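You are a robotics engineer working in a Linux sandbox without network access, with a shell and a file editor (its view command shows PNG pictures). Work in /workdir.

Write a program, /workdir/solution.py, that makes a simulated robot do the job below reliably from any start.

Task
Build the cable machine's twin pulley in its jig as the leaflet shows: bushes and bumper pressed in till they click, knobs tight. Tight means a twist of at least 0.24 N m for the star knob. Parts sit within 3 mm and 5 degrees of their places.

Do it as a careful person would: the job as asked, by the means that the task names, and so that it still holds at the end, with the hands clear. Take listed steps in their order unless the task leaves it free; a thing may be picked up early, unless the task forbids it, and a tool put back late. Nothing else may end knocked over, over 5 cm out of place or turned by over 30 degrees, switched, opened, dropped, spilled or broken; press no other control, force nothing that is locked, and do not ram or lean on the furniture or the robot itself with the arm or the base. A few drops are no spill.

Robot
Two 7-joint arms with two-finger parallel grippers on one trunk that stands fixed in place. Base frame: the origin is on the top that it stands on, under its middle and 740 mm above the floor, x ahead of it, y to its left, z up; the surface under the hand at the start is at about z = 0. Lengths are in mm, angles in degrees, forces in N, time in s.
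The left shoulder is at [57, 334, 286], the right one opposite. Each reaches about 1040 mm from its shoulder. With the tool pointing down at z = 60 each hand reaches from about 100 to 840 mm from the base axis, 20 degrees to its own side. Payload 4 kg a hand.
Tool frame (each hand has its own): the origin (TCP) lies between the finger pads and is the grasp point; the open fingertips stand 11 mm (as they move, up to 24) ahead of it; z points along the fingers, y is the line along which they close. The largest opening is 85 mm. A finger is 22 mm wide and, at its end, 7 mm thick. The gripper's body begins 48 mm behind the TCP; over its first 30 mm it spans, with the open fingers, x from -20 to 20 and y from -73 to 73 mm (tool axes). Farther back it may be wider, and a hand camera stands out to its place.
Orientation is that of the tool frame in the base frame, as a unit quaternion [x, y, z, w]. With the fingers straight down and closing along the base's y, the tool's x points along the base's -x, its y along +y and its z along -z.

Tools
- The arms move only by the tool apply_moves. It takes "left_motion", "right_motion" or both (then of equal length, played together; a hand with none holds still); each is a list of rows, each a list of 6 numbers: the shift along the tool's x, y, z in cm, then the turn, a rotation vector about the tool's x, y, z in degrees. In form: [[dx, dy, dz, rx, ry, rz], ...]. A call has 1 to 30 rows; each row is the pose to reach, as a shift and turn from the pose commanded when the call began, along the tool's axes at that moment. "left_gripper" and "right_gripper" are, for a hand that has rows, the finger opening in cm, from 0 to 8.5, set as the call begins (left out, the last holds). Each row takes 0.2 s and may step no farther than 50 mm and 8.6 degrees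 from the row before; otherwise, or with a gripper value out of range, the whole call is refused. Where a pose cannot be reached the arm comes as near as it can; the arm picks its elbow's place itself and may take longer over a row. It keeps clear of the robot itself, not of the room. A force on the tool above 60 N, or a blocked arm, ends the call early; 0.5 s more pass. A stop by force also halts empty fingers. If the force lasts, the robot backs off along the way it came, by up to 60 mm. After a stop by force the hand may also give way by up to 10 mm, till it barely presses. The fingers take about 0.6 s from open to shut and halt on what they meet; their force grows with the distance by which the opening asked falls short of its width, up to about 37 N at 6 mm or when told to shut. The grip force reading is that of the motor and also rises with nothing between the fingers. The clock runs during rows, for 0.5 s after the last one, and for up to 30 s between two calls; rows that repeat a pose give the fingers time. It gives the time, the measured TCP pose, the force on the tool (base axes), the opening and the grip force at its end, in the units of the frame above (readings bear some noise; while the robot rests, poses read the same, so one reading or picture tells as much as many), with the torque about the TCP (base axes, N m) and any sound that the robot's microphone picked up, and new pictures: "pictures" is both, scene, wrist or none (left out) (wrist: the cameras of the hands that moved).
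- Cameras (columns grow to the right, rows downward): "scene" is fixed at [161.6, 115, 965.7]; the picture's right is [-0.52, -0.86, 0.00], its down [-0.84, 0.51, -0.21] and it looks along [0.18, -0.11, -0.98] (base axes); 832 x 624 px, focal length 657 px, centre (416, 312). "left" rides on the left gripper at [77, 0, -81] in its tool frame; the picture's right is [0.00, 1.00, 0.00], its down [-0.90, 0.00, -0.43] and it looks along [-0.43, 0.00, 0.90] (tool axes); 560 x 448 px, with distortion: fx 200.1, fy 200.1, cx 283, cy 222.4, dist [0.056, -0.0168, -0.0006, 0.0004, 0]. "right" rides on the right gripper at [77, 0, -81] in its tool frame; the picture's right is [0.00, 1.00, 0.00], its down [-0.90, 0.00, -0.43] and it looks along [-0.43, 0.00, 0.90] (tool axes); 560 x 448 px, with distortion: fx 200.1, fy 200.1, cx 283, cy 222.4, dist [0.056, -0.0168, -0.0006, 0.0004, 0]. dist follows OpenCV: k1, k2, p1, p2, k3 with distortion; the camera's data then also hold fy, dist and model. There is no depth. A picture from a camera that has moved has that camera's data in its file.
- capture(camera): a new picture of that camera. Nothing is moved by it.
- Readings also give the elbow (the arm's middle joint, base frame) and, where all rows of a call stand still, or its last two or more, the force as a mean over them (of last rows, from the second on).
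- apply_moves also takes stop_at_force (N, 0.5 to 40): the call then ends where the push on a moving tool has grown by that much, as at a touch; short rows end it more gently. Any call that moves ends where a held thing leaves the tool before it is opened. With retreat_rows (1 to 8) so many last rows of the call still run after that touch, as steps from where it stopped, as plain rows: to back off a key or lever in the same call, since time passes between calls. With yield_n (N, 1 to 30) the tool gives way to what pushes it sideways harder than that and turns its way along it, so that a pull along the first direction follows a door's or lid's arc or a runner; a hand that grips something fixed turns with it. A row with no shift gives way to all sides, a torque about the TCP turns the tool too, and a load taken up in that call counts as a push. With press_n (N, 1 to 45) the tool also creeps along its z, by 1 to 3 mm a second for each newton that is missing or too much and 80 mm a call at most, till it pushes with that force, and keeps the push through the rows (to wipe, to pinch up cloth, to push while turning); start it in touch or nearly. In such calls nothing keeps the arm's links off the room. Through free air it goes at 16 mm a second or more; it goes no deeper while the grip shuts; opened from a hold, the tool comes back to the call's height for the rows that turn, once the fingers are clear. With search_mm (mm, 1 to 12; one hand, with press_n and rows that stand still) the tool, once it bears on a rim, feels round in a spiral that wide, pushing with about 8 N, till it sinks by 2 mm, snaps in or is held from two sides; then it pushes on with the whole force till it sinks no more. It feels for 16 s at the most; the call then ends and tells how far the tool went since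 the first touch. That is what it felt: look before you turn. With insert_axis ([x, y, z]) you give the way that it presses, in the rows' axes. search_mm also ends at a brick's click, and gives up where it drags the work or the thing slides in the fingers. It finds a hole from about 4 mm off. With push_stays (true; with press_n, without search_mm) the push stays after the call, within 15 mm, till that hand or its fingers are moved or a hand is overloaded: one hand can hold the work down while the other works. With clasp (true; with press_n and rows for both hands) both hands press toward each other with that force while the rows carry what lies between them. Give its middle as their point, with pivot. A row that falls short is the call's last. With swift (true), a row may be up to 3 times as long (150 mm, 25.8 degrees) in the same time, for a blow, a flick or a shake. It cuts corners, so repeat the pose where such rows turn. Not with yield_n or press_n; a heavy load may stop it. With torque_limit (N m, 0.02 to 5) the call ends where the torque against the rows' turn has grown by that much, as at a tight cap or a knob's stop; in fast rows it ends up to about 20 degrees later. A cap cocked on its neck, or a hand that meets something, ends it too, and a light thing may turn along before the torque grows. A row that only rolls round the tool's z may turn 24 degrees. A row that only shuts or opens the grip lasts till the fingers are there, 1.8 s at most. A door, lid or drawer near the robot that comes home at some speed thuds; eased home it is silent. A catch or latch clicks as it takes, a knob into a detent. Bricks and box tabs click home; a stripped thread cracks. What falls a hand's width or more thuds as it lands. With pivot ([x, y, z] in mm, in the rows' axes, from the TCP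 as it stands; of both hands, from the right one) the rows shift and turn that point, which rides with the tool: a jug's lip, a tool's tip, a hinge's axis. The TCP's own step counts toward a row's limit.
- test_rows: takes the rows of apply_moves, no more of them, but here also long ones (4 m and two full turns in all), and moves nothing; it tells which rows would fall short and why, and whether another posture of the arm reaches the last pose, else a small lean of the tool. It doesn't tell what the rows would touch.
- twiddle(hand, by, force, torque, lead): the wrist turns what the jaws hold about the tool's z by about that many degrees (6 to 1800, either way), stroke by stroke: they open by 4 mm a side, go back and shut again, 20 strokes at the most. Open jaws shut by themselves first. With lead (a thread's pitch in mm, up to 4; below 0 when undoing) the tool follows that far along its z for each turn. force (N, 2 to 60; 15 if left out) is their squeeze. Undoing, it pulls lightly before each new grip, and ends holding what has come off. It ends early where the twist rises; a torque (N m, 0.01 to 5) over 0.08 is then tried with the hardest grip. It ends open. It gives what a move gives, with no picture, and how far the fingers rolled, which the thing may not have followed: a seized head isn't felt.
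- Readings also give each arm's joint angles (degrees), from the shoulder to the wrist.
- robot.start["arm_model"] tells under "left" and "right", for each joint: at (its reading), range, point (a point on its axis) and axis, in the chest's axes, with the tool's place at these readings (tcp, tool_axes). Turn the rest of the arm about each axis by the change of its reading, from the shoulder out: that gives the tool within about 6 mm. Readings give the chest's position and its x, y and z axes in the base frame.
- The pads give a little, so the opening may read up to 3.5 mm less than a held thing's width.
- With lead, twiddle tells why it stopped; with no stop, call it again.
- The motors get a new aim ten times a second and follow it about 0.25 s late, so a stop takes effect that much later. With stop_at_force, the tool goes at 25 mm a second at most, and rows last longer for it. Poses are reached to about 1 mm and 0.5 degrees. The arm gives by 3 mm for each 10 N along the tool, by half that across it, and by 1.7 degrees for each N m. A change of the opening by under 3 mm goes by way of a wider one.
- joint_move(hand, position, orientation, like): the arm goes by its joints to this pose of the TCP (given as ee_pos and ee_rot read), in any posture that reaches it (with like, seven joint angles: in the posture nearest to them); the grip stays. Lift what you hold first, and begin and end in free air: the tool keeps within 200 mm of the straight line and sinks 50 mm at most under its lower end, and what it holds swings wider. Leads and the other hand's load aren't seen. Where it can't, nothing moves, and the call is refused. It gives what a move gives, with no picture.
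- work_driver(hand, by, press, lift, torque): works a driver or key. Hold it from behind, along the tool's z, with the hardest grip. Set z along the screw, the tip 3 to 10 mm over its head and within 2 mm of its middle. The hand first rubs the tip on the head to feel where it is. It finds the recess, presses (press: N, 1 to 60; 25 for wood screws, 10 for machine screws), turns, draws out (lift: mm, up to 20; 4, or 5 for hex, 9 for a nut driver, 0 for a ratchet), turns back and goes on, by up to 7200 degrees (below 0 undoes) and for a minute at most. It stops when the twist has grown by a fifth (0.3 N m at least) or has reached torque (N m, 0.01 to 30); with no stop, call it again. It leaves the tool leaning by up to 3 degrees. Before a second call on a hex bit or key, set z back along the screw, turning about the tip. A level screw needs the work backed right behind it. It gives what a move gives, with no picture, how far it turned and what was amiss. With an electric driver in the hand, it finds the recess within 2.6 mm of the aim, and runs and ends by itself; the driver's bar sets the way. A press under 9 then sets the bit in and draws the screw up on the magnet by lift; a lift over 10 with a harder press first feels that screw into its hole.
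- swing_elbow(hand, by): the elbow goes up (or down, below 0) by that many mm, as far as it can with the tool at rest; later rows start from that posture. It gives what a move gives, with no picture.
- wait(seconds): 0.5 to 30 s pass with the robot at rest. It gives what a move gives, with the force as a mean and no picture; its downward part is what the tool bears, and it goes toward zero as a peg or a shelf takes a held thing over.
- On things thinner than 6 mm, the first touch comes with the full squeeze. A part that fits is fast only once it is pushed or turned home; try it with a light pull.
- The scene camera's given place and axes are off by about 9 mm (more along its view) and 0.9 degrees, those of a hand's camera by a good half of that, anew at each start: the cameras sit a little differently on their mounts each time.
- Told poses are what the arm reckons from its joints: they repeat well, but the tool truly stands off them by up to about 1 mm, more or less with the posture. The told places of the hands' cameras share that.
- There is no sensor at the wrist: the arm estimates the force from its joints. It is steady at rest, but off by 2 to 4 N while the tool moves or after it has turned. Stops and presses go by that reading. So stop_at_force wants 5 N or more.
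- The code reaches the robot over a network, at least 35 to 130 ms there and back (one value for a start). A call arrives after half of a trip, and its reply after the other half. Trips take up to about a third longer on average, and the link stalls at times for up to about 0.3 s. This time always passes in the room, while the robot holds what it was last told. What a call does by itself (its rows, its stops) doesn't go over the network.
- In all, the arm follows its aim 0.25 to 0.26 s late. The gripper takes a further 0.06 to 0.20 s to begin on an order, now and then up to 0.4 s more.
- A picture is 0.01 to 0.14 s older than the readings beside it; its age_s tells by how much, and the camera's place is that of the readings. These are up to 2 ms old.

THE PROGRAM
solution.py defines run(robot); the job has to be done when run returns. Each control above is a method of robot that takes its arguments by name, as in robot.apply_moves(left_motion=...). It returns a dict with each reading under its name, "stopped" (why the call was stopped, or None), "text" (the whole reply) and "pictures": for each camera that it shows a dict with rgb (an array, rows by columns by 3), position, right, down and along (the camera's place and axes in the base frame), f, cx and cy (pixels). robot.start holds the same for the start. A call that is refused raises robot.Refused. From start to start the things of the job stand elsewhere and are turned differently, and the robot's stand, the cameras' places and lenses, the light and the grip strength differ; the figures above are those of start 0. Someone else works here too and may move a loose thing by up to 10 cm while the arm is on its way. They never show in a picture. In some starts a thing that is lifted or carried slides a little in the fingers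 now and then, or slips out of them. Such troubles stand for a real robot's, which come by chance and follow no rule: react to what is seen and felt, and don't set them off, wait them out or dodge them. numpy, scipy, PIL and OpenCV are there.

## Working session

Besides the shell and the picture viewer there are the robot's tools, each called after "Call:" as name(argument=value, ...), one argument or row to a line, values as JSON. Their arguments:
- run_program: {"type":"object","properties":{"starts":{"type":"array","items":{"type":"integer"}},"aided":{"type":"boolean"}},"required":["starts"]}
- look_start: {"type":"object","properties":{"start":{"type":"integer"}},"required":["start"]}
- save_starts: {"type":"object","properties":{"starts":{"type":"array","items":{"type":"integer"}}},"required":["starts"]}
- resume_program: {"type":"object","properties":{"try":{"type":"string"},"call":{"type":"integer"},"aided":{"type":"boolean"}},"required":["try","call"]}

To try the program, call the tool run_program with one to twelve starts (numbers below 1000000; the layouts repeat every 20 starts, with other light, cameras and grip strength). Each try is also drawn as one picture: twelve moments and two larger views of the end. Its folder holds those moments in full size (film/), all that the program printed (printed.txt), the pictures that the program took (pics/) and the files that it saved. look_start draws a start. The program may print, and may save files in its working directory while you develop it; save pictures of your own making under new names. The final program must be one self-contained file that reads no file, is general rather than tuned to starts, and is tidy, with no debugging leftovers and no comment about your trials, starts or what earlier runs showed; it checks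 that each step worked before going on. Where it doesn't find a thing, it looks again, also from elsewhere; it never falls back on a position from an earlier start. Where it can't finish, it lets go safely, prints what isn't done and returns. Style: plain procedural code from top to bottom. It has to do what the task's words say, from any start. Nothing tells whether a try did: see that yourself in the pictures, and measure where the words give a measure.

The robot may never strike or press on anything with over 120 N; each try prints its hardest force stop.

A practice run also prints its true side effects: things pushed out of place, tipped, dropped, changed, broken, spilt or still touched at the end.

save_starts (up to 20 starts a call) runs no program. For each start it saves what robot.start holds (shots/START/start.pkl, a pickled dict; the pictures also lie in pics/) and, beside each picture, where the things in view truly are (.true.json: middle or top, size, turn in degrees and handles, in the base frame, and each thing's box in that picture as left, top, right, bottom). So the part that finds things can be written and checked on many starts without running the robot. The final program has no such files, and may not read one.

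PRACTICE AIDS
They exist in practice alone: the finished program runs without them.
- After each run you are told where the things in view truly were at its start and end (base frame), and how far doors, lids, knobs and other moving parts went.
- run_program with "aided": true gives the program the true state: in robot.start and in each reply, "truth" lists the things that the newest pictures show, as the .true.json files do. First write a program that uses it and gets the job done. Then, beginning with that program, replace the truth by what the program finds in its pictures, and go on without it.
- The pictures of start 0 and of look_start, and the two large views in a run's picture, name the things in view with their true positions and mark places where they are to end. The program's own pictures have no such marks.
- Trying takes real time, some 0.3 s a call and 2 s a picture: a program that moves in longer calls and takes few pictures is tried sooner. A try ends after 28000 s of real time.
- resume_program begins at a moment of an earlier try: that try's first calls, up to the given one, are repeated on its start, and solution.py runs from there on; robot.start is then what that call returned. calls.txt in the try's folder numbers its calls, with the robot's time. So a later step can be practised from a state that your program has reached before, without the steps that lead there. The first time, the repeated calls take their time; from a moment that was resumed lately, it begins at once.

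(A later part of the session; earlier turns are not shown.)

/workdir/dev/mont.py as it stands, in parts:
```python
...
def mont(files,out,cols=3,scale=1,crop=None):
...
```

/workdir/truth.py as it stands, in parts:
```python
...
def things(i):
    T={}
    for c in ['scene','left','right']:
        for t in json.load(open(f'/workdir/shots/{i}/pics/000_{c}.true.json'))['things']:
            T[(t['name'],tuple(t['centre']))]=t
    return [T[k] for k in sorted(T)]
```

```bash
cd /workdir && ls && ls src dev && cat src/a_head.py src/b_move.py
```

```text
dev
pics
runs
shots
solution.py
src
start0
truth.py
v
dev:
base0.py
cal0.py
collect.py
d0.npy
e1.py
e2.py
e3.py
ik.py
mont.py
rec.py
vis0.py

src:
a_head.py
b_move.py
"""Builds the twin pulley in its jig: spacers, wheels, bushes, tubes, cover, knobs, bumper."""
import cv2
import numpy as np
from scipy import ndimage
from scipy.optimize import least_squares
from scipy.spatial.transform import Rotation

SIDE = {"left": 1, "right": -1}
OTHER = {"left": "right", "right": "left"}
SHOULDER = {"left": np.array([57.0, 334.0, 286.0]), "right": np.array([57.0, -334.0, 286.0])}
CAMERA_MOUNT = np.array([77.0, 0.0, -81.0])
UP = np.array([0.0, 0.0, 1.0])

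state = {}


# ---------------------------------------------------------------- moving the arms
# A pose is [x, y, z, yaw, pitch]: the tool points down, is turned by yaw about the
# vertical and leans by pitch about the line along which the fingers close.

def about_z(degrees):
    return Rotation.from_euler("z", degrees, degrees=True).as_matrix()


def tool_axes(yaw, pitch=0.0):
    return about_z(yaw) @ np.diag([-1.0, 1.0, -1.0]) @ Rotation.from_euler("y", pitch, degrees=True).as_matrix()


def wrap(degrees, period=360.0):
    return (degrees + period / 2) % period - period / 2


def tip_reach(opening):
    """How far the fingertips stand ahead of the TCP at this opening."""
    return np.sqrt(57.1 ** 2 - (opening / 2 - 5.1) ** 2) - 32.3


def call(control, **arguments):
    reply = getattr(state["robot"], control)(**arguments)
    if "left_ee_pos" in reply:
        state["reply"] = reply
    return reply


def reading(hand, name):
    return state["reply"][f"{hand}_{name}"]


def tool(hand):
    """The measured place and axes of the tool."""
    place = np.array(reading(hand, "ee_pos"), float) + state["offset"][hand]
    return place, Rotation.from_quat(reading(hand, "ee_rot")).as_matrix()


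def azimuth(hand, point):
    return np.degrees(np.arctan2(point[1] - SHOULDER[hand][1], point[0] - SHOULDER[hand][0]))


def pose(hand):
    """The measured pose, with the yaw counted the way the wrist is wound."""
    place, axes = tool(hand)
    yaw = np.degrees(np.arctan2(-axes[0, 1], axes[1, 1]))
    pitch = np.degrees(np.arctan2(axes[2, 0], -axes[2, 2]))
    wound = azimuth(hand, place) + SIDE[hand] * (158 - reading(hand, "joint angles")[6])
    return np.r_[place, wound + wrap(yaw - wound), pitch]


def raised(start, z):
    return np.r_[start[:2], z, start[3:]]


def in_steps(start, path, step, turn=8.0):
    """Cuts a path of poses into steps of at most so many mm and degrees."""
    steps = []
    for goal in path:
        change = np.asarray(goal, float) - start
        rolls_only = np.linalg.norm(change[:3]) < 1e-6 and abs(change[4]) < 1e-6 and abs(start[4]) < 1e-6
        count = max(np.linalg.norm(change[:3]) / step, np.hypot(*change[3:]) / (2.5 * turn if rolls_only else turn), 1)
        count = int(np.ceil(count))
        steps += [start + change * (i + 1) / count for i in range(count)]
        start = start + change
    return steps


def as_rows(hand, poses):
    """Poses in the base frame as rows from where the tool stands."""
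    place, axes = tool(hand)
    rows, before = [], np.zeros(3)
    for goal in poses:
        turn = Rotation.from_matrix(axes.T @ tool_axes(goal[3], goal[4])).as_rotvec(degrees=True)
        other_way = turn * (1 - 360 / max(np.linalg.norm(turn), 1e-9))
        before = min((turn, other_way), key=lambda way: np.linalg.norm(way - before))
        rows.append([float(value) for value in np.r_[axes.T @ (goal[:3] - place) / 10, before]])
    return rows


def move(hand, *path, opening=None, step=45.0, turn=8.0, settle=0, **options):
    """Moves along a path of poses; the reply tells whether the call was stopped on the way."""
    steps = in_steps(pose(hand), path, step, turn)
    steps += steps[-1:] * settle
    if opening is not None:
        options[f"{hand}_gripper"] = float(np.clip(opening, 0, 85)) / 10
    while steps:
        part, steps = steps[:30], steps[30:]
        reply = call("apply_moves", **{f"{hand}_motion": as_rows(hand, part)}, **options)
        if reply["stopped"] or "out of reach" in reply["text"]:
            break
    return reply


def move_both(goals):
    """Moves both hands at once, each straight to its pose."""
    starts = {hand: pose(hand) for hand in goals}
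    count = max(len(in_steps(starts[hand], [goals[hand]], 45.0)) for hand in goals)
    for first in range(0, count, 30):
        shares = np.arange(first + 1, min(first + 30, count) + 1) / count
        call("apply_moves", **{f"{hand}_motion": as_rows(hand, [starts[hand] + (goals[hand] - starts[hand]) * share
                                                               for share in shares]) for hand in goals})


def reachable(hand, *path):
    steps = in_steps(pose(hand), path, 150.0, 45.0)
    return "fall short" not in state["robot"].test_rows(**{f"{hand}_motion": as_rows(hand, steps[:30])})["text"]


def take_posture(hand, goal, angles):
    """Goes straight up, clear of all that stands on the bench, then by the joints into a known posture."""
    if pose(hand)[2] < goal[2] - 10:
        move(hand, raised(pose(hand), goal[2]))
    try:
        call("joint_move", hand=hand, position=[float(value) for value in goal[:3]], like=angles,
             orientation=[float(value) for value in Rotation.from_matrix(tool_axes(*goal[3:])).as_quat()])
    except state["robot"].Refused:
        move(hand, goal)


def park(hand):
    """Takes the arm out of the other's way."""
    goal = np.array([340.0, SIDE[hand] * 620.0, 365.0, SIDE[hand] * 120.0, 0.0])
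    start = pose(hand)
    if np.linalg.norm(start[:3] - goal[:3]) > 20:
        if start[2] < 340:
            move(hand, [min(max(start[0], 330), 380), start[1], 365, start[3], 0])
        take_posture(hand, goal, [-87, 22, -59, 84, 19, 85, 88])
```

```bash
cd /workdir && cat dev/collect.py dev/rec.py dev/vis0.py dev/cal0.py dev/mont.py truth.py
```

```text
_TXT=[]
def log(*a):
    open('log.txt','a').write(' '.join(str(x) for x in a)+'\n')
def run(robot):
    state.update(robot=robot, reply=robot.start, offset={h: np.zeros(3) for h in SIDE})
    T = {}
    def seen(r):
        for t in r.get('truth', []): T[(t['name'], tuple(t['centre']))] = t
    seen(robot.start)
    cov = [t for t in T.values() if t['name'] == 'cover plate'][0]['centre']
    jx, jy = cov[0] - 110, cov[1]
    for h in SIDE: take_posture(h, np.array([400, SIDE[h] * 250, 365, SIDE[h] * 45, 0]), [-45, 18, -77, 90, 17, 86, 102])
    for h in SIDE: seen(call('capture', camera=h))
    for x, y, z, p in ((260, 140, 220, 28), (jx + 30, 140, 215, 0), (jx + 30, 330, 215, 0), (260, 330, 220, 28)):
        move_both({h: np.array([x, jy + SIDE[h] * y, z, SIDE[h] * 35, p]) for h in SIDE})
        for h in SIDE: seen(call('capture', camera=h))
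        log([(pose(h), reading(h, 'joint angles')) for h in SIDE], 'out of reach' in state['reply']['text'])
    K = ['short spacer', 'long spacer', 'pulley wheel', 'brass bush', 'cable guard', 'star knob', 'rubber bumper']
    done = set()
    for h in SIDE:
        s = SIDE[h]
        park(OTHER[h]); log('park', reading(OTHER[h], 'joint angles'), reading(OTHER[h], 'elbow'))
        take_posture(h, np.array([330, s * 60, 330, s * 90, 0]), [3, 13, -60, 92, 10, 83, 33])
        for q in ([jx + 30, jy, 140, s * 10, 0], [jx, jy + s * 20, 130, s * 90, 0], [jx - 50, jy, 140, s * 180, 0]):
            seen(move(h, q, pictures='wrist', settle=1)); log(h, pose(h), reading(h, 'joint angles'))
        for k, t in sorted(T.items()):
            if t['name'] not in K or k in done: continue
            x, y, _ = t['centre']; d = np.hypot(x - 57, y - s * 334)
            if not 250 < d < 715 or (h == 'left' and y < 0 and np.hypot(x - 57, y + 334) > 250) or (h == 'left' and y < 0 and d > 715): continue
            if 'spacer' not in t['name'] and len([1 for q in done if q[0] == t['name']]): continue
            for rel in ((40, 70) if x > jx + 60 else (130, 100, 70, 160, 40, 200)):
                yaw = azimuth(h, [x, y]) + s * rel
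                hub = [jx, jy, 140, yaw if abs(yaw) > 10 else s * 10, 0]
                path = ([hub] if x > jx + 60 or pose(h)[0] > jx + 60 else []) + [[x, y, 140, yaw, 0]]
                if reachable(h, *path, [x, y, 28, yaw, 0]):
                    move(h, *path, [x, y, 105, yaw, 0], pictures='wrist', settle=1, opening=50); done.add(k)
                    log(h, k, rel, reading(h, 'joint angles')); move(h, raised(pose(h), 140))
                    break
            else: log('UNREACHABLE', h, k)
        move(h, raised(pose(h), 140), [jx, jy + s * 100, 200, s * 90, 0])

# ---- development wrapper
import pickle as _pk, time as _tm, traceback as _tb
_LOG = []
class _Rec:
    def __init__(s, r): s.r = r; s.start = r.start; s.Refused = r.Refused
    def __getattr__(s, n):
        f = getattr(s.r, n)
        def g(**k):
            r = f(**k)
            _LOG.append((n, k, {a: b for a, b in r.items() if a != 'pictures'}, {c: {a: b for a, b in p.items() if a != 'rgb'} for c, p in r.get('pictures', {}).items()}))
            return r
        return g
_run = run
def run(robot):
    np.set_printoptions(suppress=True, linewidth=200, precision=2)
    _LOG.append(('start', {}, {a: b for a, b in robot.start.items() if a != 'pictures'}, {}))
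    try: _run(_Rec(robot))
    except Exception: print(_tb.format_exc())
    finally: _pk.dump(_LOG, open('log.pkl', 'wb'))
import numpy as np, cv2, json, glob
from PIL import Image
from scipy.spatial.transform import Rotation as Rot
from scipy.optimize import least_squares
from scipy.ndimage import map_coordinates
def load(f):
    c=json.load(open(f.replace('.png','.json'))); c['rgb']=np.array(Image.open(f).convert('RGB')); return c
def campose(c,d=np.zeros(6)):
    R=np.array([c['right'],c['down'],c['along']],float).T
    u,_,v=np.linalg.svd(R); R=u@v
    return np.array(c['position'])+R@d[:3], R@Rot.from_rotvec(d[3:],degrees=True).as_matrix()
def proj(c,P,d=np.zeros(6)):
    p,R=campose(c,d); Q=(np.asarray(P,float)-p)@R
    x,y=Q[...,0]/Q[...,2],Q[...,1]/Q[...,2]
    if 'dist' in c:
        k1,k2,p1,p2,k3=c['dist']; r=x*x+y*y; g=1+r*(k1+r*(k2+r*k3))
        x,y=x*g+2*p1*x*y+p2*(r+2*x*x), y*g+p1*(r+2*y*y)+2*p2*x*y
    return np.stack([c['f']*x+c['cx'],c.get('fy',c['f'])*y+c['cy']],-1)
def ortho(c,x0,x1,y0,y1,z,res,d=np.zeros(6)):
    X,Y=np.meshgrid(np.arange(x1,x0,-res),np.arange(y1,y0,-res),indexing='ij')
    uv=proj(c,np.stack([X,Y,X*0+z],-1),d).astype(np.float32)
    return cv2.remap(c['rgb'],uv[...,0],uv[...,1],cv2.INTER_CUBIC)
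def edges(img,uv,uv2,reach,sign=1):
    n=uv2-uv; n/=np.linalg.norm(n,axis=1)[:,None]
    t=np.arange(-reach-1,reach+1.01,.25)
    S=uv[:,None]+t[None,:,None]*n[:,None]
    v=map_coordinates(img,[S[...,1],S[...,0]],order=1,mode='nearest')
    g=sign*(v[:,8:]-v[:,:-8]); tt=t[4:-4]
    k=g.argmax(1); k=np.clip(k,1,len(tt)-2); i=np.arange(len(k))
    w=np.clip(g-0.5*g[i,k][:,None],0,None)*(np.abs(tt[None]-tt[k][:,None])<2)
    off=(w*tt).sum(1)/(w.sum(1)+1e-9)
    return uv+off[:,None]*n,n,g[i,k]
import sys; sys.path.insert(0,'dev')
from vis0 import *
np.set_printoptions(suppress=True,linewidth=200)
from mont import mont
fs=sorted(glob.glob('runs/002_start0/pics/*right.png'))
C=[load(fs[i]) for i in (1,2,3,4,5,6,7,8,14,21)]
# params: d6, cover x y yaw z L W, holes a b, frame x y yaw z L W, hole radii
x=np.r_[np.zeros(6),491,7,0,17,210,50,45,90,376,10,0,10,210,50,3.5,5.5,4.5]
def model(x):
    out=[]
    def rect(cx,cy,yaw,z,L,W):
        s=np.linspace(-.47,.47,40); t=np.linspace(-.4,.4,10)
        P=np.r_[np.c_[s*0+W/2,s*L],np.c_[s*0-W/2,s*L],np.c_[t*W,t*0+L/2],np.c_[t*W,t*0-L/2]]
        N=np.r_[np.tile([1,0],(40,1)),np.tile([-1,0],(40,1)),np.tile([0,1],(10,1)),np.tile([0,-1],(10,1))]
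        return P,N
    def put(P,N,cx,cy,yaw,z):
        R=Rot.from_euler('z',yaw,degrees=True).as_matrix()
        return np.c_[P,P[:,0]*0]@R.T+[cx,cy,z],np.c_[N,N[:,0]*0]@R.T
    P,N=rect(*x[6:12])
    a=np.linspace(0,2*np.pi,12,endpoint=False); cs=np.c_[np.cos(a),np.sin(a)]
    for y,r in((-x[13],x[20]),(-x[12],x[21]),(0,x[22]),(x[12],x[21]),(x[13],x[20])):
        P=np.r_[P,cs*r+[0,y]]; N=np.r_[N,-cs]
    out.append(put(P,N,*x[6:10]))
    out.append(put(*rect(*x[14:20]),*x[14:18]))
    return out
for reach in (10,6,3,2,2):
    obs=[]
    M=model(x)
    for c in C:
        f=c['rgb'].astype(np.float32); g=f.mean(2)
        Y=(f[...,0]+f[...,1])/2-f[...,2]
        for m,(P,N) in enumerate(M):
            cp=campose(c,x[:6])[0]
            facing=((cp-P)*N).sum(1)>0
            uv=proj(c,P,x[:6]); T=np.cross(N,[0,0,1]); t=proj(c,P+.1*T,x[:6])-uv; n=np.c_[-t[:,1],t[:,0]]
            n*=np.sign((n*(proj(c,P+.1*N,x[:6])-uv)).sum(1))[:,None]
            q,n,s=edges(Y if m==0 else g,uv,uv+n,reach,-1 if m==0 else 1)
            ok=(s>20)&~facing&(uv[:,0]>5)&(uv[:,0]<555)&(uv[:,1]>5)&(uv[:,1]<262)
            ok2=(s>20)&facing&(uv[:,0]>5)&(uv[:,0]<555)&(uv[:,1]>5)&(uv[:,1]<262)
            if m==0: ok2[100:]=False
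            obs.append((c,m,ok,q,n,0)); 
            if m==0: obs.append((c,m,ok2,q,n,5))
    def res(x):
        M=model(x)
        return np.concatenate([((proj(c,M[m][0][ok]-[0,0,dz],x[:6])-q[ok])*n[ok]).sum(1) for c,m,ok,q,n,dz in obs]+[[(x[9]-17)*30]])
    r=least_squares(res,x,loss="soft_l1",f_scale=.5); x=r.x
    print(x.round(2),np.median(abs(r.fun)).round(2),len(r.fun))
np.save('dev/d0.npy',x[:6])
d=x[:6]
C=[load(f) for f in fs]
def o(i,cx,cy,z,h,res):
    im=ortho(C[i],cx-h,cx+h,cy-h,cy+h,z,res,d); im=np.clip(im*1.5,0,255).astype(np.uint8)
    for k in range(-30,31,5):
        p=int((h-k)/res); cv2.line(im,(p,0),(p,8 if k%10 else 16),(255,255,0),1); cv2.line(im,(0,p),(8 if k%10 else 16,p),(255,255,0),1)
    return im
mont([o(15,250,-68,28,20,.125),o(16,284,61,10,20,.125),o(17,303,158,18,20,.125),o(18,233,94,18,20,.125),o(19,290,-236,20,32,.2),o(21,513,-135,39,20,.125),o(19,202,-302,39,20,.125),o(16,250,-68,28,30,.1875),
 o(2,376,55,71,20,.125),o(3,376,55,71,20,.125),o(2,376,10,64,20,.125),o(3,376,10,64,20,.125),o(2,376,100,56,20,.125),o(3,376,100,56,20,.125),o(17,275,264,20,32,.2),o(16,233,94,18,20,.125)],'v/a.png',4)
import sys
from PIL import Image
def mont(files,out,cols=3,scale=1,crop=None):
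    ims=[Image.open(f).convert('RGB') if isinstance(f,str) else Image.fromarray(f) for f in files]
    if crop: ims=[i.crop(crop) for i in ims]
    ims=[i.resize((int(i.width*scale),int(i.height*scale)),Image.LANCZOS) for i in ims]
    w,h=max(i.width for i in ims),max(i.height for i in ims); rows=(len(ims)+cols-1)//cols
    W=Image.new('RGB',(w*cols,h*rows))
    for k,i in enumerate(ims): W.paste(i,((k%cols)*w,(k//cols)*h))
    W.save(out)
import json,pickle,numpy as np
def things(i):
    T={}
    for c in ['scene','left','right']:
        for t in json.load(open(f'/workdir/shots/{i}/pics/000_{c}.true.json'))['things']:
            T[(t['name'],tuple(t['centre']))]=t
    return [T[k] for k in sorted(T)]
```

```bash
cd /workdir && ls runs runs/009_start2 runs/009_start2/pics | head -120; python3 -c "
from truth import *
for t in things(2): print(t)
"; cat runs/009_start2/pics/003_left.json
```

```text
runs:
002_start0
003_start0
004_start0
005_start0
006_start0
007_start12
007_start15
007_start18
007_start2
007_start6
007_start9
008_start18
009_start11
009_start12
009_start15
009_start2
009_start6
009_start7
009_start9

runs/009_start2:
calls.txt
film
film.png
log.pkl
log.txt
pics
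printed.txt
solution.py

runs/009_start2/pics:
000_left.json
000_left.png
000_right.json
000_right.png
000_scene.json
000_scene.png
006_left.json
006_left.png
007_right.json
007_right.png
009_left.json
009_left.png
010_right.json
010_right.png
012_left.json
012_left.png
013_right.json
013_right.png
016_left.json
016_left.png
017_right.json
017_right.png
019_left.json
019_left.png
020_right.json
020_right.png
027_left.json
027_left.png
028_left.json
028_left.png
030_left.json
030_left.png
038_left.json
038_left.png
042_left.json
042_left.png
045_left.json
045_left.png
049_left.json
049_left.png
052_left.json
052_left.png
060_right.json
060_right.png
062_right.json
062_right.png
063_right.json
063_right.png
066_right.json
066_right.png
070_right.json
070_right.png
073_right.json
073_right.png
{'name': 'brass bush', 'centre': [144.0, -280.0, 14.0], 'size': [25.0, 24.0, 28.0], 'yaw': 162.0, 'tilt': 0, 'foot_top_z': [0.0, 28.0]}
{'name': 'brass bush', 'centre': [258.0, 156.0, 14.0], 'size': [25.0, 24.0, 28.0], 'yaw': -150.0, 'tilt': 0, 'foot_top_z': [0.0, 28.0], 'box': [502, 56, 534, 77]}
{'name': 'cable guard', 'centre': [180.0, -160.0, 20.0], 'size': [16.0, 15.0, 39.0], 'yaw': 67.0, 'tilt': 0, 'foot_top_z': [0.0, 39.0], 'box': [314, -15, 330, 16]}
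{'name': 'cable guard', 'centre': [336.0, -66.0, 20.0], 'size': [16.0, 15.0, 39.0], 'yaw': -46.0, 'tilt': 0, 'foot_top_z': [0.0, 39.0], 'box': [358, 121, 376, 132]}
{'name': 'cover plate', 'centre': [386.0, -40.0, 15.0], 'size': [212.0, 52.0, 5.0], 'yaw': -90.0, 'tilt': 0, 'foot_top_z': [12.0, 17.0], 'box': [317, 139, 437, 171]}
{'name': 'locker eight key', 'centre': [364.0, 340.0, 6.0], 'size': [28.0, 12.0, 54.0], 'yaw': -92.0, 'tilt': 90, 'foot_top_z': [0.0, 12.0], 'box': [566, 136, 582, 154]}
{'name': 'locker ten key', 'centre': [274.0, 340.0, 6.0], 'size': [28.0, 12.0, 54.0], 'yaw': -85.0, 'tilt': 90, 'foot_top_z': [0.0, 12.0]}
{'name': 'long spacer', 'centre': [368.0, -245.0, 20.0], 'size': [16.0, 15.0, 39.0], 'yaw': 55.0, 'tilt': 0, 'foot_top_z': [0.0, 39.0], 'box': [261, 142, 272, 153]}
{'name': 'pulley leaflet', 'centre': [561.0, -62.0, 133.0], 'size': [420.0, 193.0, 265.0], 'yaw': -92.0, 'tilt': 0, 'foot_top_z': [0.0, 265.0], 'box': [238, 191, 572, 374]}
{'name': 'pulley wheel', 'centre': [182.0, 269.0, 10.0], 'size': [58.0, 57.0, 20.0], 'yaw': -37.0, 'tilt': 0, 'foot_top_z': [0.0, 20.0]}
{'name': 'pulley wheel', 'centre': [226.0, -237.0, 10.0], 'size': [58.0, 57.0, 20.0], 'yaw': 44.0, 'tilt': 0, 'foot_top_z': [0.0, 20.0], 'box': [248, 19, 286, 72]}
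{'name': 'rubber bumper', 'centre': [398.0, -187.0, 9.0], 'size': [22.0, 22.0, 18.0], 'yaw': -34.0, 'tilt': 0, 'foot_top_z': [0.0, 18.0], 'box': [291, 156, 303, 169]}
{'name': 'short spacer', 'centre': [311.0, 173.0, 5.0], 'size': [22.0, 21.0, 10.0], 'yaw': 92.0, 'tilt': 0, 'foot_top_z': [0.0, 10.0], 'box': [496, 99, 517, 114]}
{'name': 'short spacer', 'centre': [332.0, 23.0, 5.0], 'size': [22.0, 21.0, 10.0], 'yaw': -14.0, 'tilt': 0, 'foot_top_z': [0.0, 10.0], 'box': [407, 115, 422, 130]}
{'name': 'star knob', 'centre': [136.0, -80.0, 9.0], 'size': [33.0, 31.0, 18.0], 'yaw': -124.0, 'tilt': 0, 'foot_top_z': [0.0, 18.0]}
{'name': 'star knob', 'centre': [159.0, 144.0, 9.0], 'size': [33.0, 31.0, 18.0], 'yaw': -52.0, 'tilt': 0, 'foot_top_z': [0.0, 18.0], 'box': [519, -13, 549, 4]}cat: runs/009_start2/pics/003_left.json: No such file or directory
```

View /workdir/start0/pics/000_scene.png

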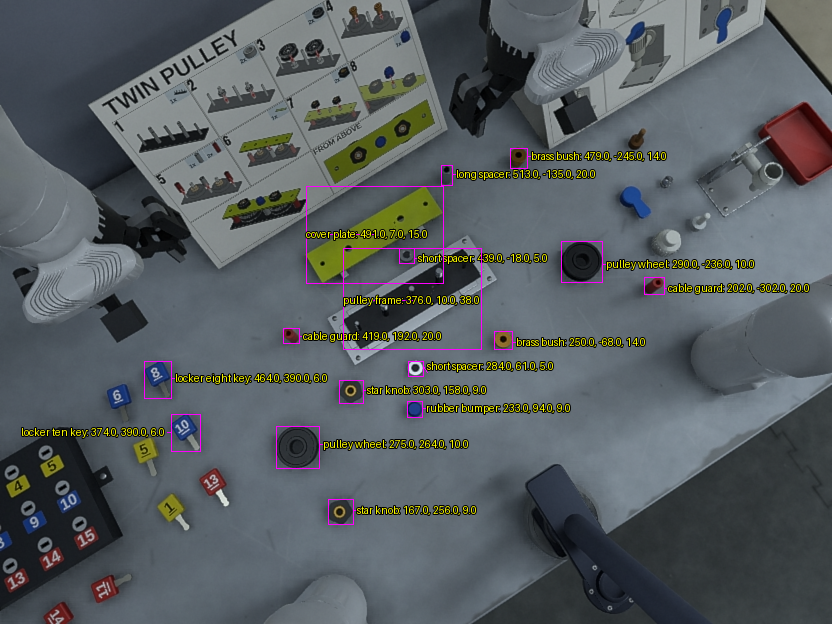

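```bash
cd /workdir && cat runs/009_start2/pics/006_left.json && python3 -c "
import sys,glob; sys.path.insert(0,'dev')
from mont import mont
fs=sorted(glob.glob('runs/009_start2/pics/*.png'))
mont(fs[3:15],'v/a.png',3)
mont(fs[15:],'v/b.png',3)
"
```

```text
{"position": [345.2, 196.1, 446.9], "right": [-0.7073, 0.7069, -0.0025], "down": [0.6387, 0.6406, 0.4262], "along": [0.3029, 0.2998, -0.9047], "f": 200.1, "cx": 283.0, "cy": 222.4, "fy": 200.1, "dist": [0.056, -0.0168, -0.0006, 0.0004, 0], "model": "radial", "age_s": 0.051}
```

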